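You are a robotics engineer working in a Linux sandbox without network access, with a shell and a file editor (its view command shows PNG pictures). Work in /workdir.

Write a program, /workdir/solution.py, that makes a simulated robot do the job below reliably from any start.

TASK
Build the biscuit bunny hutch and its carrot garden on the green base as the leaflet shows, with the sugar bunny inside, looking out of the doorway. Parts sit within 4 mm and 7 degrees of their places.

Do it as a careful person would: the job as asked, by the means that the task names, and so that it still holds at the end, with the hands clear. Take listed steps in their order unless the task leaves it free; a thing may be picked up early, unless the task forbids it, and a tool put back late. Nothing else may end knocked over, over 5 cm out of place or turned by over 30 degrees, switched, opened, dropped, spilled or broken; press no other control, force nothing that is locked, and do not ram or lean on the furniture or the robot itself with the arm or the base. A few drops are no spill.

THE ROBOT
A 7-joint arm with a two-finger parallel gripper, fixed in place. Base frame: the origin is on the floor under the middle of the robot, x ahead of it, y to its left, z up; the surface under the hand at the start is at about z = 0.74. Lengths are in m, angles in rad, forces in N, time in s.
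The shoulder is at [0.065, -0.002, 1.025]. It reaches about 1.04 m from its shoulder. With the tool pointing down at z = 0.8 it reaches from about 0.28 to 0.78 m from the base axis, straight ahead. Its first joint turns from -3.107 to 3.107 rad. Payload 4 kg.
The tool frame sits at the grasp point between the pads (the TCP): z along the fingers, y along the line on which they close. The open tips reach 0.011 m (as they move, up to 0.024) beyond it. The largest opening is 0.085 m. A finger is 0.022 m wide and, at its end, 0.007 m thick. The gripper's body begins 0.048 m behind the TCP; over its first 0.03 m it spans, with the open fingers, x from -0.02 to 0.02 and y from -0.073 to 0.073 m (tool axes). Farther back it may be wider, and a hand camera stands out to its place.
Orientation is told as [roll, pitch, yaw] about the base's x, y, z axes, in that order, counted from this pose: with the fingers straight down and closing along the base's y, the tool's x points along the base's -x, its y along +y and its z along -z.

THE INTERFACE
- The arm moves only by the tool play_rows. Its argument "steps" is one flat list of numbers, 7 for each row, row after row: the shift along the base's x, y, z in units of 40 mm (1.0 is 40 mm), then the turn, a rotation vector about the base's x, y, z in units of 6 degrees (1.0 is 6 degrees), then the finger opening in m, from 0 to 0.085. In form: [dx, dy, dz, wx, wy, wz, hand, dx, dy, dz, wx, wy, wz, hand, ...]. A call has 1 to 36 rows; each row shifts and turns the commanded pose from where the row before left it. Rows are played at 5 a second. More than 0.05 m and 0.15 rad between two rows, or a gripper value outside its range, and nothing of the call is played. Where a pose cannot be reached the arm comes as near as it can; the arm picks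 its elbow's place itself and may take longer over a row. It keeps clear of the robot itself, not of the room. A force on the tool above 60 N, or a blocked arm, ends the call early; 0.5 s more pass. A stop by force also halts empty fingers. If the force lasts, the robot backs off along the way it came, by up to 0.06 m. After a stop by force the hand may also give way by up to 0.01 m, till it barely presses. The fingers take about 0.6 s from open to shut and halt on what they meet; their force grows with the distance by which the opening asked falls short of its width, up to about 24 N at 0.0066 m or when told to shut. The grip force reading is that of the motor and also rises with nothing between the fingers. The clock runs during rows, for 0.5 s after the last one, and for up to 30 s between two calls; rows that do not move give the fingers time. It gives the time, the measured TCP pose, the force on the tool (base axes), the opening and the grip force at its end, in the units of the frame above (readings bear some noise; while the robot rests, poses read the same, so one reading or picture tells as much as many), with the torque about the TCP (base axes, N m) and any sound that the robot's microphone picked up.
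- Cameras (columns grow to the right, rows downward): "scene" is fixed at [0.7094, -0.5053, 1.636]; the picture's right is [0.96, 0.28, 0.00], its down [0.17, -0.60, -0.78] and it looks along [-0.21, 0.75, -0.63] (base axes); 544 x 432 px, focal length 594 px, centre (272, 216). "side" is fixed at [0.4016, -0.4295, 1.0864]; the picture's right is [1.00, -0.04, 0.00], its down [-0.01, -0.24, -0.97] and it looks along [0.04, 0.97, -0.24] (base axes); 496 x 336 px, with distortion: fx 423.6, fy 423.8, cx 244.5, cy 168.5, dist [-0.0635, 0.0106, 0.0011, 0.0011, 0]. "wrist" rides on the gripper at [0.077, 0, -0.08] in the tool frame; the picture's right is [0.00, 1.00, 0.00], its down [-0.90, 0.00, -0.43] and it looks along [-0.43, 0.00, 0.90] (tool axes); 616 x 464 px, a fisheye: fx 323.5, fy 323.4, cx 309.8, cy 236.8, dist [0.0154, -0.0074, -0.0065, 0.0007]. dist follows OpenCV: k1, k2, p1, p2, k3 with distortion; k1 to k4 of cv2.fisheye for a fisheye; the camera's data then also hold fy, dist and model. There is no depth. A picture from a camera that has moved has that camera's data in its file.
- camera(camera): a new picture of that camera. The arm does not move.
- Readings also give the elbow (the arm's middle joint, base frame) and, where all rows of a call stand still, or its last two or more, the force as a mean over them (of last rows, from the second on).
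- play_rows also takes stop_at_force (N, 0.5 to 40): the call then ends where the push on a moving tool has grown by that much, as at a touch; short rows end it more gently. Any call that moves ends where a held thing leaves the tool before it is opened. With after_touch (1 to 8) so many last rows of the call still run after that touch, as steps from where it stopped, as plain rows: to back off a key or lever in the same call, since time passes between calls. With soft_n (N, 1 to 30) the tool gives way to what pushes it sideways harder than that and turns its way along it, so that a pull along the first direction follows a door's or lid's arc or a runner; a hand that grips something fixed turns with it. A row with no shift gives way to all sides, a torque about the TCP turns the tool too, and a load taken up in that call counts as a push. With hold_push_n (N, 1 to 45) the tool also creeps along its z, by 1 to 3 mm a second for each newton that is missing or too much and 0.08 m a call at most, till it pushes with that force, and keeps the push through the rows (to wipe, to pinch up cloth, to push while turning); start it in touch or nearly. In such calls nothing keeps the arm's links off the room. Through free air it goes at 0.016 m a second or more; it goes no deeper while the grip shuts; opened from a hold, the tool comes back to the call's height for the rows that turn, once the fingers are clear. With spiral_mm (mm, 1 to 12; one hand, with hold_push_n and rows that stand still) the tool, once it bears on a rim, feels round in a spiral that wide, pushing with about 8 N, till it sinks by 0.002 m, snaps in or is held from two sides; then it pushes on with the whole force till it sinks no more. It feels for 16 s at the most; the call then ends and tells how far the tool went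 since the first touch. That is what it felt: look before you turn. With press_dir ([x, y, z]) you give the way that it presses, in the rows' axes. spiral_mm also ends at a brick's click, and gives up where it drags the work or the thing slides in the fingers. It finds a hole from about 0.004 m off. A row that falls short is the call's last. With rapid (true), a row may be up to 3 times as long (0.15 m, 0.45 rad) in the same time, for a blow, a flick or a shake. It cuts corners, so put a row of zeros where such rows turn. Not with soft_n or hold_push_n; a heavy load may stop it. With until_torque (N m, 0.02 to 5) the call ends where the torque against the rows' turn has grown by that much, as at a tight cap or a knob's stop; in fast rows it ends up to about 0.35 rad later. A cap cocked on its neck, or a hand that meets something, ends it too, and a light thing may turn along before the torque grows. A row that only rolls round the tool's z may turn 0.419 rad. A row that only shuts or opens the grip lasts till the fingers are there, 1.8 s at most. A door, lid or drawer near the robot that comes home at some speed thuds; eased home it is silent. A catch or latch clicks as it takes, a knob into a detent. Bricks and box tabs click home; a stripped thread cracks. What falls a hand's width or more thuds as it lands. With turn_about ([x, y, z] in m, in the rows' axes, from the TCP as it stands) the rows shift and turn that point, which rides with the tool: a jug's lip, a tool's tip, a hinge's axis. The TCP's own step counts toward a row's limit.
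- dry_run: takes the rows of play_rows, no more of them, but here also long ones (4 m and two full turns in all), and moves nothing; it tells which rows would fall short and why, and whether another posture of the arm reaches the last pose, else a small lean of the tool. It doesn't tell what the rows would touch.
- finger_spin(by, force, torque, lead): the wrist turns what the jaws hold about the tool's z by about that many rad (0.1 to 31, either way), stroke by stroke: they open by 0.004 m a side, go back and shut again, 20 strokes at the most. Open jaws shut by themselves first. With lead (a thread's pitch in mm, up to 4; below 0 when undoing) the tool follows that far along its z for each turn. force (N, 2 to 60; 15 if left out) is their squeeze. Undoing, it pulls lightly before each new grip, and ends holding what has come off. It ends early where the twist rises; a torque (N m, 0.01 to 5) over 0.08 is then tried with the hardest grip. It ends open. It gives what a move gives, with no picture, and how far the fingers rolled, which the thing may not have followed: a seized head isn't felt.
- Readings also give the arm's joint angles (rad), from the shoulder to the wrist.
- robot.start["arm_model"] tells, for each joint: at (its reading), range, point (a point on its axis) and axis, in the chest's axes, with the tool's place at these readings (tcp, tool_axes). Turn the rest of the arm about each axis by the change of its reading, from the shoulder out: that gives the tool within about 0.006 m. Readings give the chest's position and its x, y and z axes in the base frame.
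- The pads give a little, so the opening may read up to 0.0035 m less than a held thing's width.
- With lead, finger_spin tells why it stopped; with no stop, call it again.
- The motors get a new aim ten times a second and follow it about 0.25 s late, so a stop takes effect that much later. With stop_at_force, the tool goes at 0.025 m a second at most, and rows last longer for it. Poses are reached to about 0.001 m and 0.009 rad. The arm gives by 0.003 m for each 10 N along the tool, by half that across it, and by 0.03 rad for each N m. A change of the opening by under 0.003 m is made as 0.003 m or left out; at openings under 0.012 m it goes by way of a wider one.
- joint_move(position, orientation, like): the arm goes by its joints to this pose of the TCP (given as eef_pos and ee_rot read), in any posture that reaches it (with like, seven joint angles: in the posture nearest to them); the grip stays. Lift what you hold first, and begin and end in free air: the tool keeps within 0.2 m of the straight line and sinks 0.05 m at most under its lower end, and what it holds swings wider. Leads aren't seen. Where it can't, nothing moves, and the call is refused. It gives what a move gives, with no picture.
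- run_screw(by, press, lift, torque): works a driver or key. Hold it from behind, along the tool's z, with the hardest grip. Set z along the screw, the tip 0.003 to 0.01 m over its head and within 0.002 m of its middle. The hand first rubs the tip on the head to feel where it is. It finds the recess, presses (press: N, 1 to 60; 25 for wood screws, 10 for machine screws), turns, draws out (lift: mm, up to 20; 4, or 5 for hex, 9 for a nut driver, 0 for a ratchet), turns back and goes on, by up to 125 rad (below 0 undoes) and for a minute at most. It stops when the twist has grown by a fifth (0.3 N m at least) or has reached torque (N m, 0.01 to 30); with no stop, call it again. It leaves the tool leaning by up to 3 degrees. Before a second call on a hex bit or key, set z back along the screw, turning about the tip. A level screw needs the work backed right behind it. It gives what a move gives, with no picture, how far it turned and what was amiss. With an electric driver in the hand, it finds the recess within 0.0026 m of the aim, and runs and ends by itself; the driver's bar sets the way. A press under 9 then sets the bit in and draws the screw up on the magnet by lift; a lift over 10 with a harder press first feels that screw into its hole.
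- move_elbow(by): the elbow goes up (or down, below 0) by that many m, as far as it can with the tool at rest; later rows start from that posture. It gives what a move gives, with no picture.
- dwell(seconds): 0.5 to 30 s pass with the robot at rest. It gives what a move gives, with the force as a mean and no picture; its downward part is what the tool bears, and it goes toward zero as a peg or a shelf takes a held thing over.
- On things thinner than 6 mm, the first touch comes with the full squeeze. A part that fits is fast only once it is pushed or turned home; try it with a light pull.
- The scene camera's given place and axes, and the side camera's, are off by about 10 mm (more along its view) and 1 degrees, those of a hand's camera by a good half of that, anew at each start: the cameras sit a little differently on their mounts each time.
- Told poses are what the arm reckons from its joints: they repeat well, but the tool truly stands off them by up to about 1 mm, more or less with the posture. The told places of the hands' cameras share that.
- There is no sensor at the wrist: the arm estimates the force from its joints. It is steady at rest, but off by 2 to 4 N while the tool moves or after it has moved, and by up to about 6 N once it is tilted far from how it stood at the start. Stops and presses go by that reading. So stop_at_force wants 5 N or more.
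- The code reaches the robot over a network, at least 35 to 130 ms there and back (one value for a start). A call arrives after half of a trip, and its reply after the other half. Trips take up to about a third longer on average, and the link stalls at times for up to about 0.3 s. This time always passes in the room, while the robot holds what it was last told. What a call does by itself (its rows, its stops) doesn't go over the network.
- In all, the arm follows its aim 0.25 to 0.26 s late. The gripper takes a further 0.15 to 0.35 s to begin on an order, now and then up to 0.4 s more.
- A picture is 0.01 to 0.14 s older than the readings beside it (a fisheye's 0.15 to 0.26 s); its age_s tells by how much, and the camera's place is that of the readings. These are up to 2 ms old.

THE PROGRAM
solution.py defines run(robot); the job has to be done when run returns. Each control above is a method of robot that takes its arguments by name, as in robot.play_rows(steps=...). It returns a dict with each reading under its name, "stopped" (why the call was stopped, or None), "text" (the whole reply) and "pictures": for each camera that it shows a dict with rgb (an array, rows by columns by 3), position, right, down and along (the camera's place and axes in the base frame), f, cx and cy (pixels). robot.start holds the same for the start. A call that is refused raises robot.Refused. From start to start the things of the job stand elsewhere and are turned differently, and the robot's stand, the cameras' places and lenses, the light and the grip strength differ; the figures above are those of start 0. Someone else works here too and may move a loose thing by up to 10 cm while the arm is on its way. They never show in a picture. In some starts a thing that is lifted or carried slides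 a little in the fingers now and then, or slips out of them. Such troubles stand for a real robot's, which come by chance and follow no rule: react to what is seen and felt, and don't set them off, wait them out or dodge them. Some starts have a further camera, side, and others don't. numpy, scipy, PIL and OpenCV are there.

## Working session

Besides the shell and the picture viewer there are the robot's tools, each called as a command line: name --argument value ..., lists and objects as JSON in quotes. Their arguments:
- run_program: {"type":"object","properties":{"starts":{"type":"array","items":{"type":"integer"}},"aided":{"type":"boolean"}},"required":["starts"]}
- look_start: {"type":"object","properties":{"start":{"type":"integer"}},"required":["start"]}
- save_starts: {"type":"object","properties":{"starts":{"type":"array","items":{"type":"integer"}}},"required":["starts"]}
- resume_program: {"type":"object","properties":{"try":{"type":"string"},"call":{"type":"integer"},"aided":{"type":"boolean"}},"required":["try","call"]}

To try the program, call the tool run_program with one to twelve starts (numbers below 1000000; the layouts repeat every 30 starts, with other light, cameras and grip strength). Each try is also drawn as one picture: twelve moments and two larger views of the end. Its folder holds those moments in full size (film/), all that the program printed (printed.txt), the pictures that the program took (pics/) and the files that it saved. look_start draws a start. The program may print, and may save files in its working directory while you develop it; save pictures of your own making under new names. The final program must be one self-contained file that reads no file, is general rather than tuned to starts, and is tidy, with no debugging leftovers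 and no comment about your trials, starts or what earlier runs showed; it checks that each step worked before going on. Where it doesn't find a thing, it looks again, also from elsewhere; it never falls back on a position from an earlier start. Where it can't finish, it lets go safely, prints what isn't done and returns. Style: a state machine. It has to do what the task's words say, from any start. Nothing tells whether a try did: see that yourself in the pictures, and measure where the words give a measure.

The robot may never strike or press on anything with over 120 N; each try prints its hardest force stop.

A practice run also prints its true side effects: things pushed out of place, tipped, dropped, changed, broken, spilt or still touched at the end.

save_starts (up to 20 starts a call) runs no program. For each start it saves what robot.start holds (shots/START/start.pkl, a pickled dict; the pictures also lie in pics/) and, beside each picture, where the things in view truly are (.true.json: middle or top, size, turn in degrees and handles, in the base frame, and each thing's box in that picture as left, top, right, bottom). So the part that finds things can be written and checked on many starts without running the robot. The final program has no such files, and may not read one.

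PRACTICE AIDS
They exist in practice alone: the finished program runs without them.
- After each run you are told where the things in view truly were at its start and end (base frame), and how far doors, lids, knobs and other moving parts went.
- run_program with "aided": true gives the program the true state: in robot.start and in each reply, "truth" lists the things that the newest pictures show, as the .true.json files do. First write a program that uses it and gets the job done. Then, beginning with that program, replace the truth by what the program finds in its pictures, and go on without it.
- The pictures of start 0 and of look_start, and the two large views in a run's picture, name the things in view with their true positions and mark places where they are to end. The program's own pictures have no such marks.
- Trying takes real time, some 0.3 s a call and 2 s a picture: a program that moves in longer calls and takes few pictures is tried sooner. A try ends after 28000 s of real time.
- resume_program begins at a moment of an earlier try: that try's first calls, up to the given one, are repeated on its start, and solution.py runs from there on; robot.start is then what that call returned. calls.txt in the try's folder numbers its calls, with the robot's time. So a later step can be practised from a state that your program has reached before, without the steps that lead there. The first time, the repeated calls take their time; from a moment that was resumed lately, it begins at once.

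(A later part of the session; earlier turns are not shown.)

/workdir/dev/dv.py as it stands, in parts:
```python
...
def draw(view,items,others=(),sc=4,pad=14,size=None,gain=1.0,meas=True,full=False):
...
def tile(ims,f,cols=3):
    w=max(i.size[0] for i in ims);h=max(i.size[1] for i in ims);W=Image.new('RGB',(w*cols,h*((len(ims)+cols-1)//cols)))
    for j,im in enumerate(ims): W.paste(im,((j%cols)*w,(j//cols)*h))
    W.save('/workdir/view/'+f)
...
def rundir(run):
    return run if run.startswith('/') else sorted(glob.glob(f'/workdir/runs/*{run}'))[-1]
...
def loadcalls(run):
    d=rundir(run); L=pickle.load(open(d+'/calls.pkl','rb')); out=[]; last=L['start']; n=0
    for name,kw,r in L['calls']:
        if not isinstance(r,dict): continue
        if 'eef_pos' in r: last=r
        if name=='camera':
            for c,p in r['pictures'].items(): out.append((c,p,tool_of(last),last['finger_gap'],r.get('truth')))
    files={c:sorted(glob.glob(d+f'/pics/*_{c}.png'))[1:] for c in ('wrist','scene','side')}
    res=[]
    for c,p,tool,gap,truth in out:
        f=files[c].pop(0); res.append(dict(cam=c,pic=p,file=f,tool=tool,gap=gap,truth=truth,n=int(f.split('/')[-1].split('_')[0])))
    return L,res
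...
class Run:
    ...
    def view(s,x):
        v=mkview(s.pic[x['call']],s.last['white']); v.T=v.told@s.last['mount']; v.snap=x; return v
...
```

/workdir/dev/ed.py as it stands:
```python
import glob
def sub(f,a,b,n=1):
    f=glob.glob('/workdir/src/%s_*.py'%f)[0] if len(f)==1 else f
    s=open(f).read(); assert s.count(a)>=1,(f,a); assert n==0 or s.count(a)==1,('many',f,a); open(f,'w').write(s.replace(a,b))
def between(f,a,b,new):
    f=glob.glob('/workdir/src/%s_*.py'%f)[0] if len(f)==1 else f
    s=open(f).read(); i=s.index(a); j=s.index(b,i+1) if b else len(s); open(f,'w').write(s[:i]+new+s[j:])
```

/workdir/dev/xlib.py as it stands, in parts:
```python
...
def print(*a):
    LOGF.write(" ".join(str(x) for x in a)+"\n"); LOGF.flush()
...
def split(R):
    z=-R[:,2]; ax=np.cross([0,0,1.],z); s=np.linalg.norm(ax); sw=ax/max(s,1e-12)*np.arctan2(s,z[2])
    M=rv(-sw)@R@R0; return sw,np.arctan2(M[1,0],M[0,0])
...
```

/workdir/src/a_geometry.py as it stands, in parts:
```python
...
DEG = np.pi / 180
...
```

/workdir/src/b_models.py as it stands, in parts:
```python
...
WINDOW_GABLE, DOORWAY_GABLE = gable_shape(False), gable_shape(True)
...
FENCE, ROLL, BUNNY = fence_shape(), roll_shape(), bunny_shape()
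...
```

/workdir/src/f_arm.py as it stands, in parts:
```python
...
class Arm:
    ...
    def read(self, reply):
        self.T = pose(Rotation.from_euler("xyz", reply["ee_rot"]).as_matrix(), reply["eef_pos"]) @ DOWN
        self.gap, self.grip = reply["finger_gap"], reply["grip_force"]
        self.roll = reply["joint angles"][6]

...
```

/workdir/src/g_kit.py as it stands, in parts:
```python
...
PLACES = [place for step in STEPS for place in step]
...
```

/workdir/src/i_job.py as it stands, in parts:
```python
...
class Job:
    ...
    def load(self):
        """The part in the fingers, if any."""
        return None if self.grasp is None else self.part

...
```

run_program --starts '[5,10,11,12,13,14]' --aided true

```text
start 5: the program ran to its end; ended at 763 s after 486 calls; force stops 0; side effects: none; picture: runs/013_start5/film.png
truly, at the start (base frame, m): garden base middle [0.377, 0.517, 0.748], turned -45.0 degrees; window gable middle [0.201, 0.696, 0.792], turned -47.0 degrees; doorway gable middle [0.165, 0.662, 0.792], turned -47.0 degrees; biscuit wall middle [0.128, 0.628, 0.774], turned -47.0 degrees; biscuit wall middle [0.091, 0.594, 0.774], turned -47.0 degrees; sugar fence middle [0.566, 0.378, 0.763], turned -40.0 degrees; sugar fence middle [0.542, 0.349, 0.763], turned -40.0 degrees; sugar fence middle [0.518, 0.319, 0.763], turned -40.0 degrees; marzipan carrot middle [0.533, 0.178, 0.763], turned 58.0 degrees; marzipan carrot middle [0.661, 0.326, 0.763], turned -60.0 degrees; marzipan carrot middle [0.7, 0.434, 0.763], turned 84.0 degrees; marzipan carrot middle [0.328, 0.257, 0.763], turned -7.0 degrees; biscuit roof middle [0.223, 0.477, 0.757], turned -45.0 degrees; biscuit roof middle [0.283, 0.417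, 0.757], turned -45.0 degrees; wafer roll middle [0.33, 0.37, 0.751], turned -45.0 degrees; sugar bunny middle [0.395, 0.223, 0.765], turned 161.0 degrees
truly, at the end (base frame, m): garden base middle [0.377, 0.517, 0.748], turned -46.0 degrees; window gable middle [0.362, 0.586, 0.792], turned -46.0 degrees; doorway gable middle [0.309, 0.533, 0.792], turned -46.0 degrees; biscuit wall middle [0.362, 0.532, 0.774], turned -135.0 degrees; biscuit wall middle [0.307, 0.588, 0.774], turned -135.0 degrees; sugar fence middle [0.455, 0.437, 0.763], turned -135.0 degrees; sugar fence middle [0.456, 0.508, 0.763], turned 134.0 degrees; sugar fence middle [0.385, 0.438, 0.763], turned 134.0 degrees; marzipan carrot middle [0.419, 0.503, 0.767], turned -136.0 degrees; marzipan carrot middle [0.447, 0.473, 0.767], turned -60.0 degrees; marzipan carrot middle [0.419, 0.447, 0.767], turned -141.0 degrees; marzipan carrot middle [0.391, 0.476, 0.767], turned 174.0 degrees; biscuit roof middle [0.357, 0.538, 0.835], turned -46.0 degrees; biscuit roof middle [0.315, 0.582, 0.835], turned 134.0 degrees; wafer roll middle [0.335, 0.559, 0.849], turned -46.0 degrees; sugar bunny middle [0.332, 0.557, 0.775], turned -44.0 degrees
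The hutch and its garden are built.

start 10: the program ran to its end; ended at 2402 s after 1151 calls; force stops 0; side effects: none; picture: runs/013_start10/film.png
truly, at the start (base frame, m): garden base middle [0.446, 0.463, 0.748], turned -48.0 degrees; window gable middle [0.269, 0.666, 0.792], turned -32.0 degrees; doorway gable middle [0.243, 0.624, 0.792], turned -32.0 degrees; biscuit wall middle [0.216, 0.581, 0.774], turned -32.0 degrees; biscuit wall middle [0.19, 0.539, 0.774], turned -32.0 degrees; sugar fence middle [0.627, 0.327, 0.763], turned -47.0 degrees; sugar fence middle [0.599, 0.301, 0.763], turned -47.0 degrees; sugar fence middle [0.572, 0.275, 0.763], turned -47.0 degrees; marzipan carrot middle [0.412, 0.285, 0.768], turned 37.0 degrees; marzipan carrot middle [0.523, 0.103, 0.763], turned -131.0 degrees; marzipan carrot middle [0.297, 0.286, 0.763], turned 64.0 degrees; marzipan carrot middle [0.43, 0.226, 0.763], turned 161.0 degrees; biscuit roof middle [0.258, 0.442, 0.757], turned -45.0 degrees; biscuit roof middle [0.318, 0.382, 0.757], turned -45.0 degrees; wafer roll middle [0.366, 0.334, 0.751], turned -45.0 degrees; sugar bunny middle [0.406, 0.189, 0.765], turned -113.0 degrees
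truly, at the end (base frame, m): garden base middle [0.445, 0.463, 0.748], turned -48.0 degrees; window gable middle [0.432, 0.532, 0.792], turned -47.0 degrees; doorway gable middle [0.378, 0.481, 0.792], turned -47.0 degrees; biscuit wall middle [0.431, 0.478, 0.774], turned -138.0 degrees; biscuit wall middle [0.378, 0.536, 0.774], turned 42.0 degrees; sugar fence middle [0.627, 0.327, 0.763], turned -47.0 degrees; sugar fence middle [0.599, 0.301, 0.763], turned -47.0 degrees; sugar fence middle [0.572, 0.275, 0.763], turned -47.0 degrees; marzipan carrot middle [0.457, 0.421, 0.767], turned -143.0 degrees; marzipan carrot middle [0.486, 0.447, 0.767], turned 34.0 degrees; marzipan carrot middle [0.514, 0.417, 0.767], turned 63.0 degrees; marzipan carrot middle [0.478, 0.307, 0.747], turned 134.0 degrees; biscuit roof middle [0.384, 0.529, 0.835], turned -47.0 degrees; biscuit roof middle [0.425, 0.484, 0.835], turned -47.0 degrees; wafer roll middle [0.404, 0.506, 0.849], turned -47.0 degrees; sugar bunny middle [0.401, 0.504, 0.775], turned -49.0 degrees
Not in place: a carrot, a carrot, a fence, a fence, a fence

start 11: the program ran to its end; ended at 788 s after 504 calls; force stops 0; side effects: none; picture: runs/013_start11/film.png
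truly, at the start (base frame, m): garden base middle [0.347, 0.56, 0.748], turned -48.0 degrees; window gable middle [0.168, 0.688, 0.792], turned -69.0 degrees; doorway gable middle [0.121, 0.67, 0.792], turned -69.0 degrees; biscuit wall middle [0.075, 0.652, 0.774], turned -69.0 degrees; biscuit wall middle [0.028, 0.634, 0.774], turned -69.0 degrees; sugar fence middle [0.549, 0.423, 0.763], turned -45.0 degrees; sugar fence middle [0.522, 0.396, 0.763], turned -45.0 degrees; sugar fence middle [0.495, 0.369, 0.763], turned -45.0 degrees; marzipan carrot middle [0.349, 0.308, 0.763], turned -138.0 degrees; marzipan carrot middle [0.421, 0.219, 0.763], turned -62.0 degrees; marzipan carrot middle [0.606, 0.35, 0.763], turned 120.0 degrees; marzipan carrot middle [0.388, 0.292, 0.763], turned 153.0 degrees; biscuit roof middle [0.161, 0.511, 0.757], turned 121.0 degrees; biscuit roof middle [0.247, 0.453, 0.757], turned -45.0 degrees; wafer roll middle [0.295, 0.405, 0.751], turned -45.0 degrees; sugar bunny middle [0.529, 0.227, 0.765], turned -129.0 degrees
truly, at the end (base frame, m): garden base middle [0.347, 0.56, 0.748], turned -48.0 degrees; window gable middle [0.335, 0.628, 0.792], turned -48.0 degrees; doorway gable middle [0.28, 0.58, 0.792], turned -49.0 degrees; biscuit wall middle [0.333, 0.575, 0.774], turned -138.0 degrees; biscuit wall middle [0.282, 0.634, 0.774], turned -138.0 degrees; sugar fence middle [0.422, 0.476, 0.763], turned -138.0 degrees; sugar fence middle [0.352, 0.48, 0.763], turned 132.0 degrees; sugar fence middle [0.426, 0.546, 0.763], turned -48.0 degrees; marzipan carrot middle [0.36, 0.518, 0.767], turned 42.0 degrees; marzipan carrot middle [0.386, 0.487, 0.767], turned -18.0 degrees; marzipan carrot middle [0.415, 0.512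, 0.767], turned 119.0 degrees; marzipan carrot middle [0.388, 0.542, 0.767], turned -59.0 degrees; biscuit roof middle [0.328, 0.581, 0.835], turned 131.0 degrees; biscuit roof middle [0.288, 0.628, 0.835], turned 131.0 degrees; wafer roll middle [0.308, 0.604, 0.849], turned -49.0 degrees; sugar bunny middle [0.304, 0.601, 0.775], turned -45.0 degrees
The hutch and its garden are built.

start 12: the program ran to its end; ended at 1894 s after 1043 calls; force stops 0; side effects: none; picture: runs/013_start12/film.png
truly, at the start (base frame, m): garden base middle [0.454, 0.528, 0.748], turned -45.0 degrees; window gable middle [0.299, 0.684, 0.792], turned -45.0 degrees; doorway gable middle [0.263, 0.649, 0.792], turned -45.0 degrees; biscuit wall middle [0.227, 0.614, 0.774], turned -45.0 degrees; biscuit wall middle [0.192, 0.579, 0.774], turned -45.0 degrees; sugar fence middle [0.661, 0.378, 0.763], turned -45.0 degrees; sugar fence middle [0.634, 0.351, 0.763], turned -45.0 degrees; sugar fence middle [0.607, 0.325, 0.763], turned -45.0 degrees; marzipan carrot middle [0.519, 0.373, 0.763], turned -81.0 degrees; marzipan carrot middle [0.552, 0.187, 0.763], turned 32.0 degrees; marzipan carrot middle [0.749, 0.395, 0.763], turned -79.0 degrees; marzipan carrot middle [0.715, 0.252, 0.763], turned -59.0 degrees; biscuit roof middle [0.284, 0.463, 0.757], turned -41.0 degrees; biscuit roof middle [0.348, 0.407, 0.757], turned -41.0 degrees; wafer roll middle [0.395, 0.329, 0.751], turned -30.0 degrees; sugar bunny middle [0.476, 0.336, 0.77], turned 65.0 degrees
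truly, at the end (base frame, m): garden base middle [0.454, 0.528, 0.748], turned -45.0 degrees; window gable middle [0.438, 0.596, 0.792], turned -45.0 degrees; doorway gable middle [0.386, 0.544, 0.792], turned -45.0 degrees; biscuit wall middle [0.439, 0.544, 0.774], turned -135.0 degrees; biscuit wall middle [0.383, 0.599, 0.774], turned -135.0 degrees; sugar fence middle [0.661, 0.378, 0.763], turned -45.0 degrees; sugar fence middle [0.634, 0.351, 0.763], turned -45.0 degrees; sugar fence middle [0.607, 0.325, 0.763], turned -45.0 degrees; marzipan carrot middle [0.469, 0.486, 0.767], turned 98.0 degrees; marzipan carrot middle [0.524, 0.485, 0.767], turned 32.0 degrees; marzipan carrot middle [0.497, 0.458, 0.768], turned -94.0 degrees; marzipan carrot middle [0.496, 0.513, 0.767], turned 106.0 degrees; biscuit roof middle [0.434, 0.549, 0.835], turned -45.0 degrees; biscuit roof middle [0.391, 0.592, 0.835], turned 135.0 degrees; wafer roll middle [0.411, 0.569, 0.849], turned -45.0 degrees; sugar bunny middle [0.408, 0.567, 0.775], turned -42.0 degrees
Not in place: a carrot, a fence, a fence, a fence

start 13: the program ran to its end; ended at 2082 s after 1096 calls; force stops 0; side effects: bh ridge broken; picture: runs/013_start13/film.png
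truly, at the start (base frame, m): garden base middle [0.4, 0.513, 0.748], turned -45.0 degrees; window gable middle [0.248, 0.714, 0.792], turned -42.0 degrees; doorway gable middle [0.215, 0.676, 0.792], turned -42.0 degrees; biscuit wall middle [0.182, 0.639, 0.774], turned -42.0 degrees; biscuit wall middle [0.148, 0.602, 0.774], turned -42.0 degrees; sugar fence middle [0.59, 0.378, 0.763], turned -45.0 degrees; sugar fence middle [0.564, 0.351, 0.763], turned -45.0 degrees; sugar fence middle [0.537, 0.325, 0.763], turned -45.0 degrees; marzipan carrot middle [0.475, 0.359, 0.763], turned -40.0 degrees; marzipan carrot middle [0.534, 0.178, 0.763], turned -20.0 degrees; marzipan carrot middle [0.415, 0.218, 0.763], turned 109.0 degrees; marzipan carrot middle [0.696, 0.331, 0.763], turned -96.0 degrees; biscuit roof middle [0.144, 0.481, 0.755], turned 53.0 degrees; biscuit roof middle [0.283, 0.417, 0.757], turned -45.0 degrees; wafer roll middle [0.235, 0.516, 0.751], turned -102.0 degrees; sugar bunny middle [0.385, 0.252, 0.765], turned 168.0 degrees
truly, at the end (base frame, m): garden base middle [0.4, 0.513, 0.748], turned -45.0 degrees; window gable middle [0.384, 0.582, 0.792], turned 135.0 degrees; doorway gable middle [0.331, 0.53, 0.792], turned -45.0 degrees; biscuit wall middle [0.384, 0.528, 0.774], turned -135.0 degrees; biscuit wall middle [0.331, 0.583, 0.774], turned 45.0 degrees; sugar fence middle [0.59, 0.378, 0.763], turned -45.0 degrees; sugar fence middle [0.564, 0.351, 0.763], turned -45.0 degrees; sugar fence middle [0.537, 0.325, 0.763], turned -45.0 degrees; marzipan carrot middle [0.475, 0.359, 0.763], turned -40.0 degrees; marzipan carrot middle [0.534, 0.178, 0.763], turned -20.0 degrees; marzipan carrot middle [0.415, 0.218,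 0.763], turned 109.0 degrees; marzipan carrot middle [0.696, 0.331, 0.763], turned -96.0 degrees; biscuit roof middle [0.335, 0.577, 0.835], turned -45.0 degrees; biscuit roof middle [0.379, 0.535, 0.835], turned 135.0 degrees; wafer roll middle [0.234, 0.508, 0.751], turned -96.0 degrees; sugar bunny middle [0.354, 0.551, 0.775], turned -44.0 degrees
Not in place: the wafer roll, a carrot, a carrot, a carrot, a carrot, a fence, a fence, a fence

start 14: the program ran to its end; ended at 882 s after 545 calls; force stops 0; side effects: none; picture: runs/013_start14/film.png
truly, at the start (base frame, m): garden base middle [0.435, 0.477, 0.748], turned -45.0 degrees; window gable middle [0.258, 0.636, 0.792], turned -44.0 degrees; doorway gable middle [0.223, 0.6, 0.792], turned -44.0 degrees; biscuit wall middle [0.188, 0.565, 0.774], turned -44.0 degrees; biscuit wall middle [0.154, 0.529, 0.774], turned -44.0 degrees; sugar fence middle [0.613, 0.362, 0.763], turned -42.0 degrees; sugar fence middle [0.587, 0.334, 0.763], turned -42.0 degrees; sugar fence middle [0.562, 0.306, 0.763], turned -42.0 degrees; marzipan carrot middle [0.361, 0.243, 0.763], turned -79.0 degrees; marzipan carrot middle [0.464, 0.152, 0.763], turned -127.0 degrees; marzipan carrot middle [0.703, 0.231, 0.763], turned 96.0 degrees; marzipan carrot middle [0.691, 0.278, 0.763], turned 179.0 degrees; biscuit roof middle [0.233, 0.435, 0.757], turned -26.0 degrees; biscuit roof middle [0.318, 0.382, 0.757], turned -45.0 degrees; wafer roll middle [0.407, 0.33, 0.751], turned 133.0 degrees; sugar bunny middle [0.417, 0.216, 0.765], turned -115.0 degrees
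truly, at the end (base frame, m): garden base middle [0.435, 0.477, 0.748], turned -45.0 degrees; window gable middle [0.419, 0.546, 0.792], turned -45.0 degrees; doorway gable middle [0.367, 0.494, 0.792], turned -45.0 degrees; biscuit wall middle [0.421, 0.492, 0.774], turned -135.0 degrees; biscuit wall middle [0.365, 0.546, 0.774], turned 45.0 degrees; sugar fence middle [0.514, 0.398, 0.763], turned -135.0 degrees; sugar fence middle [0.444, 0.397, 0.763], turned 135.0 degrees; sugar fence middle [0.515, 0.468, 0.763], turned 135.0 degrees; marzipan carrot middle [0.45, 0.435, 0.767], turned 100.0 degrees; marzipan carrot middle [0.476, 0.462, 0.767], turned 40.0 degrees; marzipan carrot middle [0.479, 0.408, 0.767], turned 140.0 degrees; marzipan carrot middle [0.506, 0.434, 0.767], turned 179.0 degrees; biscuit roof middle [0.371, 0.541, 0.835], turned -45.0 degrees; biscuit roof middle [0.414, 0.498, 0.835], turned 135.0 degrees; wafer roll middle [0.392, 0.52, 0.849], turned 135.0 degrees; sugar bunny middle [0.387, 0.516, 0.775], turned -43.0 degrees
The hutch and its garden are built.
```

```bash
cd /workdir; for s in 5 10 11 12 13 14; do echo "== $s"; grep -E "SETBACK|STOP|SOUND|Trace" runs/013_start$s/dev.txt | cut -c1-110 | uniq -c | head -12; grep -m1 stock runs/013_start$s/dev.txt; done
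```

```text
== 5
      2    SETBACK the part did not go in
   stock fix 11112 able:1 able:1 wall:1,1 ence:1,1,4 roof:1,1 roll:1 rrot:2,2,2,2 unny:2 door [1.0, 0.04]
== 10
      1    SETBACK the sugar bunny is not where it was
      1    SETBACK the marzipan carrot is not where it was
      1      STOP 403 stopped in row 6: the held thing left the tool; the commanded pose is now the measured one
      1    SETBACK stopped in row 6: the held thing left the tool; the commanded pose is now the measured one
      1    SETBACK a carrot is not to be seen in its place
     21    SETBACK the marzipan carrot cannot be taken
   stock fix 11114 able:2 able:2 wall:2,1 ence:3,3,3 roof:2,2 roll:2 rrot:1,2,1,1 unny:1 door [1.0, 0.04]
== 11
      1    SETBACK the bunny is off its place
   stock fix 11112 able:1 able:1 wall:2,1 ence:1,1,1 roof:1,2 roll:0 rrot:1,1,1,1 unny:2 door [1.0, 0.42]
== 12
      2    SETBACK the bunny is off its place
      1    SETBACK a carrot is not to be seen in its place
     22    SETBACK no marzipan carrot is to be seen
   stock fix 11112 able:1 able:1 wall:1,1 ence:1,1,1 roof:1,1 roll:1 rrot:1,1,1,1 unny:2 door [1.0, 0.04]
== 13
      1      STOP 204 stopped in row 5: the held thing left the tool; the commanded pose is now the measured one
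      1    SETBACK stopped in row 5: the held thing left the tool; the commanded pose is now the measured one
      1    SETBACK a roof is off its place
      3    SETBACK the fingers did not get the part
      1    SETBACK no wafer roll is to be seen
      2    SETBACK the fingers did not get the part
      1    SETBACK the fingers have no room
      3    SETBACK the fingers did not get the part
      1    SETBACK the wafer roll is not where it was
      1    SETBACK the fingers did not get the part
      2    SETBACK the fingers have no room
      3    SETBACK the fingers did not get the part
   stock fix 11112 able:2 able:1 wall:1,1 ence:1,2,2 roof:1,2 roll:1 rrot:1,1,1,1 unny:2 door [1.0, 0.0]
== 14
      1    SETBACK the window gable is not to be seen in its place
      1    SETBACK the fingers have no room
      1    SETBACK the part did not go in
   stock fix 11112 able:1 able:1 wall:2,1 ence:1,2,1 roof:1,1 roll:2 rrot:2,1,2,2 unny:1 door [1.0, 0.12]
```

```bash
cd /workdir && cat > dev/show.sh <<'E'
#!/bin/sh
# show.sh run pattern before after
sed -e 's/  */ /g' -e 's/ cpu[0-9]*//' -e 's/\[ /[/g' -e 's/\. / /g' -e 's/\.\]/]/g' -e 's/stopped in row//' /workdir/runs/*$1/dev.txt | grep -m${5:-1} -B${3:-12} -A${4:-12} -E "$2" | cut -c1-125 | awk '/^ /{printf "%s |", $0; next}{printf "\n%s:", $0}'; echo
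E
chmod +x dev/show.sh; dev/show.sh 013_start10 "STOP 403" 14 46; dev/show.sh 013_start13 "STOP 204" 14 14;  dev/show.sh 013_start13 "did not get" 14 3
```

```text
 off a carrot [-1 -0.5 0.3 1 ] |
choose [385] t679:
locate marzipan carrot [385] t679: fit carrot 0.47 0.47 [0.3 -1.5 -1.2 -0.2 0 0 ] err [-2 -1 -1] y0 t0/0  |
approach [388] t685: plan 0.0 slant 0/0 lean 0.0/0.0 open 29 roll 1.8/1.6 | fit carrot 0.42 0.33 [0.1 1.6 1.7 -0.1 0.1 0 ] err [-1 0 1] y0 t1/0  |
pick [391] t693: gap 14.3 grip 5.2 | hand 0.25 0.31 [-0.3 0.3 0.6 0.3 -0.5 0 ] | held err [-1 0 0] y0 t1/2 | hand 0.25 0.35 [-0.1 0.5 0.9 0.2 -1 0 ] | held err [-1 0 1] y0 t1/1 |
carry_over [402] t706: STOP 403  6: the held thing left the tool; the commanded pose is now the measured one | SETBACK  6: the held thing left the tool; the commanded pose is now the measured one |
recover [403] t708:
survey [404] t710: base 0.69 12910 [0.2 -0.2 0.2 0 0 0 ] | stock fix 11113 able: able: wall: ence:3,2,3 roof: roll: rrot:1,2 unny: door [0.42, 0.92] |
choose [432] t762:
locate marzipan carrot [432] t762: fit carrot 0.35 0.35 [-0.1 0.3 1.1 0 -0.2 0 ] err [-1 1 2] y0 t0/0  |
approach [434] t776: plan 0.0 slant 0/0 lean 0.0/0.0 open 29 roll 1.4/1.6 | fit carrot 0.39 0.38 [0 0.2 -0.1 0.1 -0.2 0 ] err [0 1 2] y0 t0/0  |
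pick [437] t782: gap 14.3 grip 5.0 | hand 0.24 0.31 [-0.3 0.4 0.7 0.1 -0.8 0 ] | held err [-1 1 1] y0 t0/0 | hand 0.35 0.40 [-0.3 0.3 0.9 0.1 -0.8 0 ] | held err [-2 1 1] y0 t0/0 |
carry_over [445] t792: hand 0.28 0.35 [-0.7 0.1 1.5 0.1 -1.4 0 ] | held err [-1 1 1] y0 t0/0 | base 0.52 1437 [0.7 0.6 0.1 0 0 0 ] |
put [447] t796: put False [0.1 1 1.8] | hand 0.14 0.16 [-1 0 -1.5 -0.1 -3.4 0 ] | held err [-1 1 1] y0 t0/0 |
check [455] t807: fit carrot 0.27 0.27 [0 0.3 0.1 -1 1.3 0 ] err [-1 0 -1] y0 t2/0  | SETBACK a carrot is not to be seen in its place |
survey [456] t807: base 0.71 12351 [-0.8 -0.6 -0.1 0 0 0.1] | stock fix 11113 able: able: wall: ence:3,2,3 roof: roll: rrot:2 unny: door [0.38, 0.92] |
choose [484] t860:
locate marzipan carrot [484] t860: fit carrot 0.51 0.50 [0.4 1.5 0.4 1.8 -0.6 -2.9] err [-1 1 0] y0 t91/90  |
approach [490] t882: SETBACK the marzipan carrot cannot be taken |
survey [490] t882: base 0.67 12759 [0.1 0.1 0.3 0 0 0 ] | stock fix 11114 able: able: wall: ence:3,2,2 roof: roll: rrot:2 unny: door [0.42, 0.92] |
choose [517] t937:
locate marzipan carrot [517] t937: fit carrot 0.51 0.48 [0.2 0.5 0.3 0.4 -0.5 2.4] err [-1 1 0] y0 t91/90  |
approach [523] t958: SETBACK the marzipan carrot cannot be taken |
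survey [523] t958: base 0.69 12753 [-0.2 -0.2 0 0 0 0 ] |
 off the bunny [0.4 0.1 1 1 ] |
choose [185] t306:
locate biscuit roof [185] t306: fit t roof 0.31 0.31 [0.1 -0.1 0.6 0.4 -1.7 0.1] err [-1 1 0] y1 t4/4  |
approach [192] t328: plan 0.7 slant 10/22 lean 0.0/0.0 open 29 roll -0.4/-2.1 | fit t roof 0.31 0.27 [0 0 0 -0.1 0 0 ] err [-1 1 0] y0 t4/4  |
pick [195] t334: gap 14.8 grip 7.1 | hand 0.25 0.27 [-0.4 0.1 0.7 -0.2 0.7 0.1] | held err [-1 0 -1] y0 t3/4 | hand 0.25 0.26 [-0.3 0.1 0.7 -0.2 0.9 0.2] | held err [0 0 -1] y0 t4/4 |
carry_over [203] t344: STOP 204  5: the held thing left the tool; the commanded pose is now the measured one | SETBACK  5: the held thing left the tool; the commanded pose is now the measured one |
recover [204] t345:
survey [205] t348: base 0.73 15151 [0.2 -0.1 -0.1 0 0 0 ] | stock fix 11112 able: able: wall: ence:1,2,2 roof:1,2 roll:1 rrot:2,1,1,1 unny: door [0.58, 0.54] |
choose [233] t398:
locate biscuit roof [233] t398: fit t roof 0.31 0.32 [0 -0.3 0.6 0.6 -2 0.2] err [0 0 0] y1 t4/4  |
approach [239] t418: plan 0.7 slant 10/22 lean 0.0/0.0 open 29 roll -0.4/-2.1 | fit t roof 0.30 0.28 [0 0 0 -0.1 0 -0.1] err [0 0 0] y1 t4/4  |
pick [242] t424: gap 14.8 grip 6.4 | hand 0.25 0.30 [-0.1 0 1 0.1 0.3 0 ] |
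 put False [0.7 0.8 -0.3] | hand 0.11 0.39 [0.4 0.4 1.7 -0.3 -0.1 0 ] | held err [0 0 0] y-0 t32/32 |
check [332] t566: fit t roof 0.32 0.34 [-0.5 1.1 -0.5 0.3 -0.4 0.1] err [-1 0 0] y0 t32/32  | off a roof [-1.8 1 -0.1 0.5] |
choose [336] t572:
locate wafer roll [336] t572: fit r roll 0.48 0.48 [-0.3 0.2 0.4 0.6 0 -1.3] err [0 1 0] y0 t90/0  |
approach [338] t579: plan 1.1 slant 0/0 lean 0.0/0.0 open 26 roll 1.7/-0.3 | fit r roll 0.55 0.60 [0.4 0.6 0 -0.2 0 -3.2] err [0 1 0] y0 t90/0  |
pick [341] t587: gap 7.6 grip 14.1 | SETBACK the fingers did not get the part |
survey [351] t600: base 0.74 13382 [-0.6 -0.2 0 0 0 0 ] | stock fix 11112 able: able: wall: ence:2,1,2 roof: roll:1 rrot:1,1,1,1 unny: door [0.67, 0.96] |
```

```bash
cd /workdir && dev/show.sh 013_start12 "bunny is off" 24 2; dev/show.sh 013_start12 "carrot is not" 22 3;  dev/show.sh 013_start5 "did not go" 22 18; dev/show.sh 013_start14 "not to be seen" 18 4; dev/show.sh 013_start14 "did not go" 16 12
```

```text
 stock fix 11112 able:1 able:1 wall:1,1 ence:1,1,1 roof:1,1 roll:1 rrot:1,1,1,1 unny:2 door [1.0, 0.04] |
choose [30] t49:
locate sugar bunny [30] t49: fit bunny 0.39 0.40 [0.6 0 0.2 -0.4 -0.9 3.7] err [-2 1 1] y-0 t1/0 face 2.0 |
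approach [36] t75: plan 0.4 slant 1/0 lean 0.0/0.0 open 40 roll 2.3/0.0 | fit bunny 0.42 0.49 [0 0 0.1 -0.1 0.2 -0.6] err [-2 1 1] y-1 t1/0 face 2.0 |
pick [39] t84: gap 25.1 grip 10.0 | hand 0.14 0.30 [-0.6 0.6 0.8 0.5 0.5 0 ] | held err [-2 1 0] y-0 t1/0 | hand 0.20 0.33 [-1 0.5 1.2 0.6 1 0 ] | held err [-1 1 0] y-1 t1/1 |
carry_over [50] t97: hand 0.19 0.25 [-1.1 0.2 1.2 0.4 0.6 0 ] | held err [0 2 1] y-1 t0/0 | base 0.54 2574 [-0.1 0 0.1 0 0 0 ] |
put [52] t101: put False [0.3 0.5 1.1] | hand 0.13 0.17 [-2.9 0.3 -0.2 0.3 -5.4 0 ] | held err [0 1 1] y-0 t0/0 |
check [60] t111: fit bunny 0.42 0.43 [0.1 0.9 0.6 0.3 0 -9.4] err [0 1 1] y-9 t0/0 face 0.5 | off the bunny [0.3 0.8 0.6 9.5] | SETBACK the bunny is off its place |
choose [64] t119:
locate sugar bunny [64] t119:

choose [419] t664:
locate marzipan carrot [419] t664: fit carrot 0.56 0.56 [1 0.4 -0.8 0 -0.3 0 ] err [0 1 0] y0 t1/0  |
approach [422] t672: plan 0.8 slant 20/20 lean 0.0/0.0 open 29 roll 0.7/-0.0 | fit carrot 0.48 0.34 [-0.7 -0.3 1.2 0.1 -0.2 0 ] err [-1 1 1] y0 t1/0  |
pick [425] t681: gap 14.5 grip 9.8 | hand 0.28 0.28 [0.1 0 -0.4 0.1 0.5 0 ] | held err [0 0 0] y0 t1/0 | hand 0.31 0.31 [-0.3 0 0.4 0.1 -0.2 0 ] | held err [0 1 0] y0 t1/1 |
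carry_over [436] t693: hand 0.17 0.15 [-0.3 0 -0.1 0 -0.5 0 ] | held err [-1 0 0] y0 t0/1 | base 0.70 1503 [-0.2 -0.2 0 0 0 0.1] |
put [438] t696: put False [0.3 0.1 1.2] | hand 0.15 0.17 [-1.1 0.1 -2.1 0.1 -5.7 0 ] | held err [0 1 0] y0 t0/1 |
check [446] t706: fit carrot 0.27 0.27 [0.4 0 0.1 0.9 -0.6 -0.1] err [-1 0 -1] y0 t1/0  | SETBACK a carrot is not to be seen in its place |
survey [447] t706: base 0.70 11907 [-0.4 -0.2 0.1 0 0 0 ] | stock fix 11112 able: able: wall: ence:1,1,2 roof: roll: rrot: unny: door [0.54, 0.5] |

check [89] t152: fit gable 0.58 0.58 [0.5 0.8 -0.7 -0.1 -0.7 0.4] err [0 0 -1] y-0 t1/0  | off the window gable [-0.2 0.8 -0.7 0.8] |
choose [90] t152:
locate biscuit wall [90] t152: fit t wall 0.45 0.45 [-0.2 -0.1 0.2 0.3 0.3 0.2] err [0 1 0] y0 t0/0  |
approach [93] t158: plan 0.0 slant 0/0 lean 0.0/0.0 open 21 roll 0.8/-0.4 | fit t wall 0.51 0.58 [-0.2 0.2 0.6 -0.5 0.3 -0.5] err [1 1 1] y-0 t0/0  |
pick [96] t164: gap 6.1 grip 31.6 | hand 0.50 0.57 [-1 0.2 0.7 0.3 -1.9 0.2] | held err [1 0 0] y-0 t0/0 | hand 0.39 0.50 [0.5 0.3 -0.7 0.1 -0.1 0 ] | held err [0 0 0] y0 t1/1 |
carry_over [107] t176: hand 0.40 0.41 [-1 0.1 1.1 -0.1 -0.5 -0.1] | held err [0 -1 0] y0 t0/0 | base 0.50 1978 [-0.1 0.5 0.2 0 0 0 ] |
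put [109] t181: stop  5: the force on the tool changed by as much a | put True [-0.3 0.2 10 ] | SETBACK the part did not go in |
carry_over [115] t189: hand 0.41 0.43 [-0.6 0.1 0.9 -0.1 -0.4 -0.1] | held err [0 0 0] y0 t0/0 | base 0.53 1899 [-0.7 0.1 0.2 0 0 0 ] |
put [117] t191: stop  6: the force on the tool changed by as much a | put True [-0.8 0.3 9.3] | SETBACK the part did not go in |
carry_over [123] t199: hand 0.29 0.40 [-0.4 0.4 0.4 -0.3 0.4 -0.1] | held err [0 0 0] y0 t0/0 | base 0.56 1726 [0 -0.4 0 0 0 0.2] |
put [125] t201: put False [-0.3 -0.7 0 ] | hand 0.19 0.22 [0.7 0.3 -0.1 0 -0.3 0.1] | held err [0 0 0] y-0 t0/0 |
check [131] t209: fit t wall 0.46 0.46 [-0.5 0.2 -0.6 -0.3 3 1.7] err [0 -1 -1] y1 t3/0  |
 plan 0.0 slant 1/0 lean 0.0/0.0 open 20 roll 1.1/1.4 | fit gable 0.52 0.56 [0 -0.4 -0.2 -0.6 0.2 0.3] err [1 1 0] y-1 t1/0  |
pick [69] t125: gap 5.6 grip 30.8 | hand 0.48 0.51 [-0.4 0.2 1.9 0.1 -2.6 0.1] | held err [1 0 0] y0 t1/1 | hand 0.39 0.60 [-0.8 0.3 4.9 0.1 -2.3 0.2] | held err [1 0 0] y-0 t1/1 |
carry_over [80] t137: hand 0.46 0.50 [0.1 0.2 2.9 0.1 -1.1 0.1] | held err [1 -1 0] y-0 t0/1 | base 0.76 1201 [-0.4 0.4 0 0 0 0 ] |
put [82] t140: put False [0.3 -0.1 -0.5] | hand 0.38 0.64 [-0.6 0.5 3.4 0.2 -1.4 0.2] | held err [0 0 0] y-0 t1/0 |
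check [90] t150: fit gable 0.19 0.19 [0.2 0 -0.1 0.8 0.8 -0.2] err [7 6 1] y-0 t1/13  | SETBACK the window gable is not to be seen in its place |
survey [91] t150: base 0.76 18293 [0.6 -0.4 -0.3 0 0 0 ] | stock fix 11112 able:1 able:7 wall:1,0 ence:1,2,1 roof:0,1 roll:2 rrot:1,2,2,3 unny: door [1.0, 0.25] |
choose [119] t201:

approach [474] t764: plan 0.1 slant 1/0 lean 0.0/0.0 open 21 roll 1.8/0.1 | fit fence 0.51 0.50 [-0.4 0 -1.3 -2.4 0.1 -0.1] err [0 0 0] y-1 t2/0  |
pick [478] t775: gap 6.9 grip 30.4 | hand 0.29 0.37 [-0.1 0.3 -0.7 0.2 -0.6 0.4] | held err [1 0 0] y0 t2/2 | hand 0.36 0.41 [1.3 0 -2.1 0.1 0.7 0.4] | held err [1 0 -1] y-1 t2/2 |
carry_over [489] t787: hand 0.20 0.37 [1 0.7 -1.4 0 0.8 0.2] | held err [0 0 0] y0 t0/0 | base 0.48 874 [-0.6 -0.1 -0.1 0 0 -0.3] |
put [491] t792: stop  5: the force on the tool changed by as much a | put True [0.3 1 9 ] | SETBACK the part did not go in |
carry_over [497] t800: hand 0.37 0.44 [1 0.3 -1.7 0 1 -0.1] | held err [0 0 0] y0 t0/0 | base 0.47 998 [0.2 0 -0.2 0 0 -0.1] |
put [499] t801: put False [-0.6 1 0.3] | hand 0.27 0.33 [0.6 0.4 -0.8 0.1 0.1 0 ] | held err [0 0 0] y-1 t0/0 |
check [507] t812: fit fence 0.52 0.52 [0 -0.8 0.6 1 -1.5 -0.1] err [0 0 0] y-1 t2/0  | off a fence [-1.1 0.5 0.6 1.8] |
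choose [508] t812:
```

```bash
cd /workdir && cat > /tmp/t.py <<'E'
exec(open('/workdir/dev/dv.py').read())
def dump(run,a,b):
    L=pickle.load(open(rundir(run)+'/calls.pkl','rb'))
    for i in range(a,b+1):
        n,kw,r=L['calls'][i-1]
        if n=='camera': continue
        S=np.reshape(kw['steps'],(-1,7))
        print(i,len(S),'ask%.1f'%(S[-1,6]*1000),'t%.1f'%r['time'],np.array(r['eef_pos'])*1000,'gap%.1f g%.1f'%(r['finger_gap']*1000,r['grip_force']),r['force'],'STOP' if r['stopped'] else '')
dump('013_start10',397,404); print(); dump('013_start13',199,205); print(); dump('013_start13',344,349)
E
python /tmp/t.py; grep -h -B3 "did not get" runs/013_start13/dev.txt | grep gap | tr '\n' ' '; for s in 5 10 11 12 13 14; do echo; echo -n "$s: "; grep "  gap" runs/013_start$s/dev.txt | head -15 | awk '{printf "%s/%s ", $2,$4}'; done; echo; dev/show.sh 013_start10 "not where it was" 2 2 2
```

```text
397 2 ask28.8 t700.6 [429.3 226.2 786.7] gap28.8 g0.1 [-0.1, 0.6, 0.0] 
398 2 ask28.8 t701.6 [429.3 226.1 786.7] gap28.8 g0.0 [-0.2, 0.7, 0.1] 
399 4 ask11.8 t703.5 [430.3 226.5 786.5] gap14.3 g5.2 [-0.7, -0.3, 0.1] 
401 7 ask11.8 t705.7 [429.4 225.3 816.2] gap14.3 g4.7 [-0.4, -1.3, 0.1] 
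403 9 ask11.8 t707.6 [494.3 376.4 820.5] gap11.7 g0.2 [-0.4, -0.3, -0.6] STOP
404 9 ask11.8 t710.1 [494.6 376.8 860.9] gap11.7 g0.1 [-0.6, 0.1, 0.6] 

199 2 ask28.7 t339.6 [144.4 484.9 777.3] gap28.8 g0.0 [0.4, 0.9, -2.9] 
200 4 ask11.7 t341.4 [144.4 484.9 777.2] gap14.8 g7.1 [0.4, 1.1, -2.8] 
202 8 ask11.7 t343.6 [144.6 486.  808.2] gap14.8 g6.9 [0.1, -0.1, -2.6] 
204 23 ask11.7 t345.3 [148.5 488.9 906.8] gap11.2 g0.1 [-1.4, 0.2, -2.1] STOP
205 9 ask11.7 t347.6 [148.6 488.5 946.5] gap11.2 g0.1 [-0.4, 0.0, -3.0] 

344 2 ask26.4 t589.9 [236.  521.1 819.2] gap26.3 g0.0 [0.0, 0.1, -1.8] 
345 8 ask26.4 t592.3 [235.4 517.7 773. ] gap26.3 g0.1 [0.1, -0.2, -0.8] 
346 2 ask26.4 t593.2 [235.3 518.1 774.6] gap26.3 g0.1 [0.5, 0.3, -1.5] 
347 2 ask26.4 t594.1 [235.1 518.1 772.9] gap26.3 g0.1 [0.7, 0.7, -1.6] 
348 2 ask26.4 t595.1 [235.1 518.5 773.3] gap26.3 g0.1 [1.1, -0.2, -1.6] 
349 4 ask9.8 t596.9 [235.5 518.7 774.5] gap7.6 g14.1 [-0.2, -1.0, 1.7] 
   gap 7.6 grip 14.1    gap 10.1 grip 0.0    gap 9.4 grip 1.3    gap 9.7 grip 0.6    gap 9.7 grip 0.4    gap 10.1 grip 0.1    gap 9.4 grip 1.1    gap 9.7 grip 0.0    gap 10.4 grip 0.0    gap 10.1 grip 0.1    gap 9.7 grip 0.3    gap 10.1 grip 0.1    gap 9.7 grip 1.0    gap 10.1 grip 0.0    gap 9.7 grip 0.3    gap 9.7 grip 0.0    gap 10.1 grip 0.2 
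5: 25.2/5.1 5.3/31.6 6.1/31.6 6.1/31.2 6.7/11.6 14.5/8.4 14.7/6.7 10.7/4.6 14.1/7.0 14.5/5.7 14.1/6.3 14.5/5.7 6.7/14.8 6.7/31.1 6.7/11.3 
10: 25.3/3.9 6.4/19.7 6.8/18.5 6.8/18.4 6.4/19.5 14.7/6.1 14.7/6.2 11.7/2.4 14.3/4.5 14.3/5.6 14.3/5.2 14.3/5.0 
11: 25.2/7.3 25.2/4.8 6.3/22.9 5.9/22.9 5.9/22.9 6.3/24.0 14.3/6.8 14.7/7.1 11.2/4.8 14.3/5.0 14.3/7.5 14.3/5.9 14.0/6.3 6.6/22.7 6.6/23.2 
12: 25.1/10.0 25.1/10.2 25.1/9.8 5.0/31.4 5.9/29.7 5.9/30.7 5.0/31.8 14.5/9.4 14.9/9.9 10.6/7.0 13.9/10.0 14.5/10.0 14.5/9.3 14.5/9.8 
13: 25.2/7.1 4.7/30.9 6.1/31.1 6.8/14.2 5.0/32.0 14.8/7.1 14.8/6.4 14.4/7.0 14.8/8.1 7.6/14.1 10.1/0.0 9.4/1.3 9.7/0.6 9.7/0.4 10.1/0.1 
14: 25.1/6.7 5.6/30.8 5.6/30.7 6.3/30.6 6.3/29.8 5.6/29.4 14.9/8.8 14.5/8.6 10.9/4.0 14.5/9.7 14.5/9.4 13.9/9.2 14.5/8.9 6.9/28.3 6.9/30.4 

locate sugar bunny [30] t52: fit bunny 0.02 0.03 [2.1 -0.1 -0.3 0 0.1 3.2] err [-62 5 -1] y61 t0/0 face -0.5 | SETBACK the sugar bunny is not where it was |
survey [36] t78: base 0.76 22474 [0.1 0 0 0 -0.1 0 ] |
--:
locate marzipan carrot [331] t571: fit carrot 0.28 0.28 [0.4 -1.4 -0.7 -0.1 0.1 0 ] err [-2 -1 -1] y0 t0/0  | SETBACK the marzipan carrot is not where it was |
survey [334] t578: base 0.70 13123 [-0.4 0 0.4 0 0 -0.1] |
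```

```bash
cd /workdir && cat > /tmp/t.py <<'E'
exec(open('/workdir/dev/dv.py').read())
R=Run('013_start13'); ims=[]
for x in R.views:
    if 336<x['call']<343 or x['call'] in (353,355):
        v=R.view(x); T=[p[1] for p in x['parts'] if p[0]=='wafer roll'][0]; ims.append(draw(v,[(ROLL,T)],size=400,pad=50))
R=Run('013_start14')
for x in R.views:
    if 80<x['call']<91:
        v=R.view(x); T=[p[1] for p in x['parts'] if p[0]=='window gable'][0]; ims.append(draw(v,[(WINDOW_GABLE,T)],size=400,pad=50))
tile(ims,'a.png',4)
for i in range(82,90):
    n,kw,r=R.L['calls'][i-1]
    if n!='camera': print(i,len(kw['steps'])//7,'ask%.1f'%(kw['steps'][-1]*1000),np.array(r['eef_pos'])*1000,np.array(r['ee_rot'])/DEG,'gap%.1f g%.1f'%(r['finger_gap']*1000,r['grip_force']),r['force'])
R=Run('013_start13'); print(R.L['calls'][348][2]['text'][-400:])
E
python /tmp/t.py
```

```text
83 4 ask2.5 [418.8 545.1 854.7] [  0.06   0.23 -44.81] gap5.6 g30.4 [1.2, -0.3, 0.5]
84 2 ask2.5 [418.4 546.8 854.7] [  0.17  -0.52 -45.32] gap5.6 g30.7 [-0.6, 0.5, -0.2]
85 2 ask2.5 [419.3 546.1 855.9] [  0.11   0.23 -44.81] gap5.6 g30.2 [-0.3, 0.4, -0.5]
86 2 ask2.5 [418.6 546.2 854.8] [  0.11   0.23 -44.81] gap5.6 g31.0 [0.0, 1.2, 0.2]
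87 6 ask2.5 [419.1 545.9 838.5] [  0.17  -0.52 -45.26] gap5.6 g30.4 [0.6, -0.7, 2.3]
89 4 ask14.5 [419.1 545.9 838.5] [  0.17  -0.52 -45.26] gap14.9 g0.0 [0.6, -0.7, 1.8]
, -0.21]
force: [-0.2, -1.0, 1.7]
mean force: [0.16, -0.76, 0.47]
wrist_torque: [0.11, 0.18, 0.05]
finger_gap: 0.0076
grip_force: 14.1
joint angles: [1.18, 0.895, -0.113, 1.396, 0.113, 0.908, 1.606]
elbow: [0.19, 0.3011, 1.289]
joints allow a turn about the tool's z of: [5.411, -2.094]
chest position: [-0.0001, -0.0003, 1.0249]
chest axes: [[1.0, 0.0, 0.0], [0.0, 1.0, 0.0001], [0.0, -0.0001, 1.0]]
```

View /workdir/view/a.png

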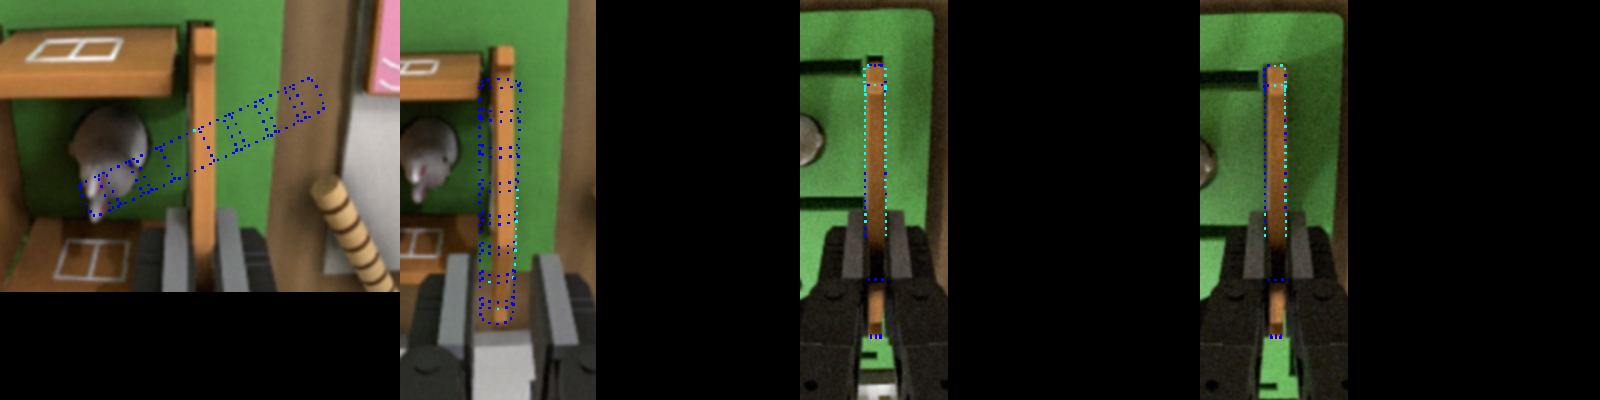

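```bash
cd /workdir && python - <<'E'
exec(open('/workdir/dev/ed.py').read())
sub('/workdir/dev/dv.py',"sorted(glob.glob(d+f'/pics/*_{c}.png'))[1:]","sorted(glob.glob(d+f'/pics/*_{c}.png'),key=lambda f:int(f.split('/')[-1].split('_')[0]))[1:]")
E
cat > /tmp/t.py <<'E'
exec(open('/workdir/dev/dv.py').read())
R=Run('013_start13'); ims=[]
for x in R.views:
    if 336<x['call']<343 or x['call'] in (353,):
        v=R.view(x); T=[p[1] for p in x['parts'] if p[0]=='wafer roll'][0]; ims.append(draw(v,[(ROLL,T)],size=400,pad=50))
R=Run('013_start14')
for x in R.views:
    if 86<x['call']<96:
        v=R.view(x); T=x['base']@PLACES[1].T; ims.append(draw(v,[(WINDOW_GABLE,T)],size=400,pad=70))
tile(ims,'a.png',3)
E
python /tmp/t.py
```

```text
(no output)
```

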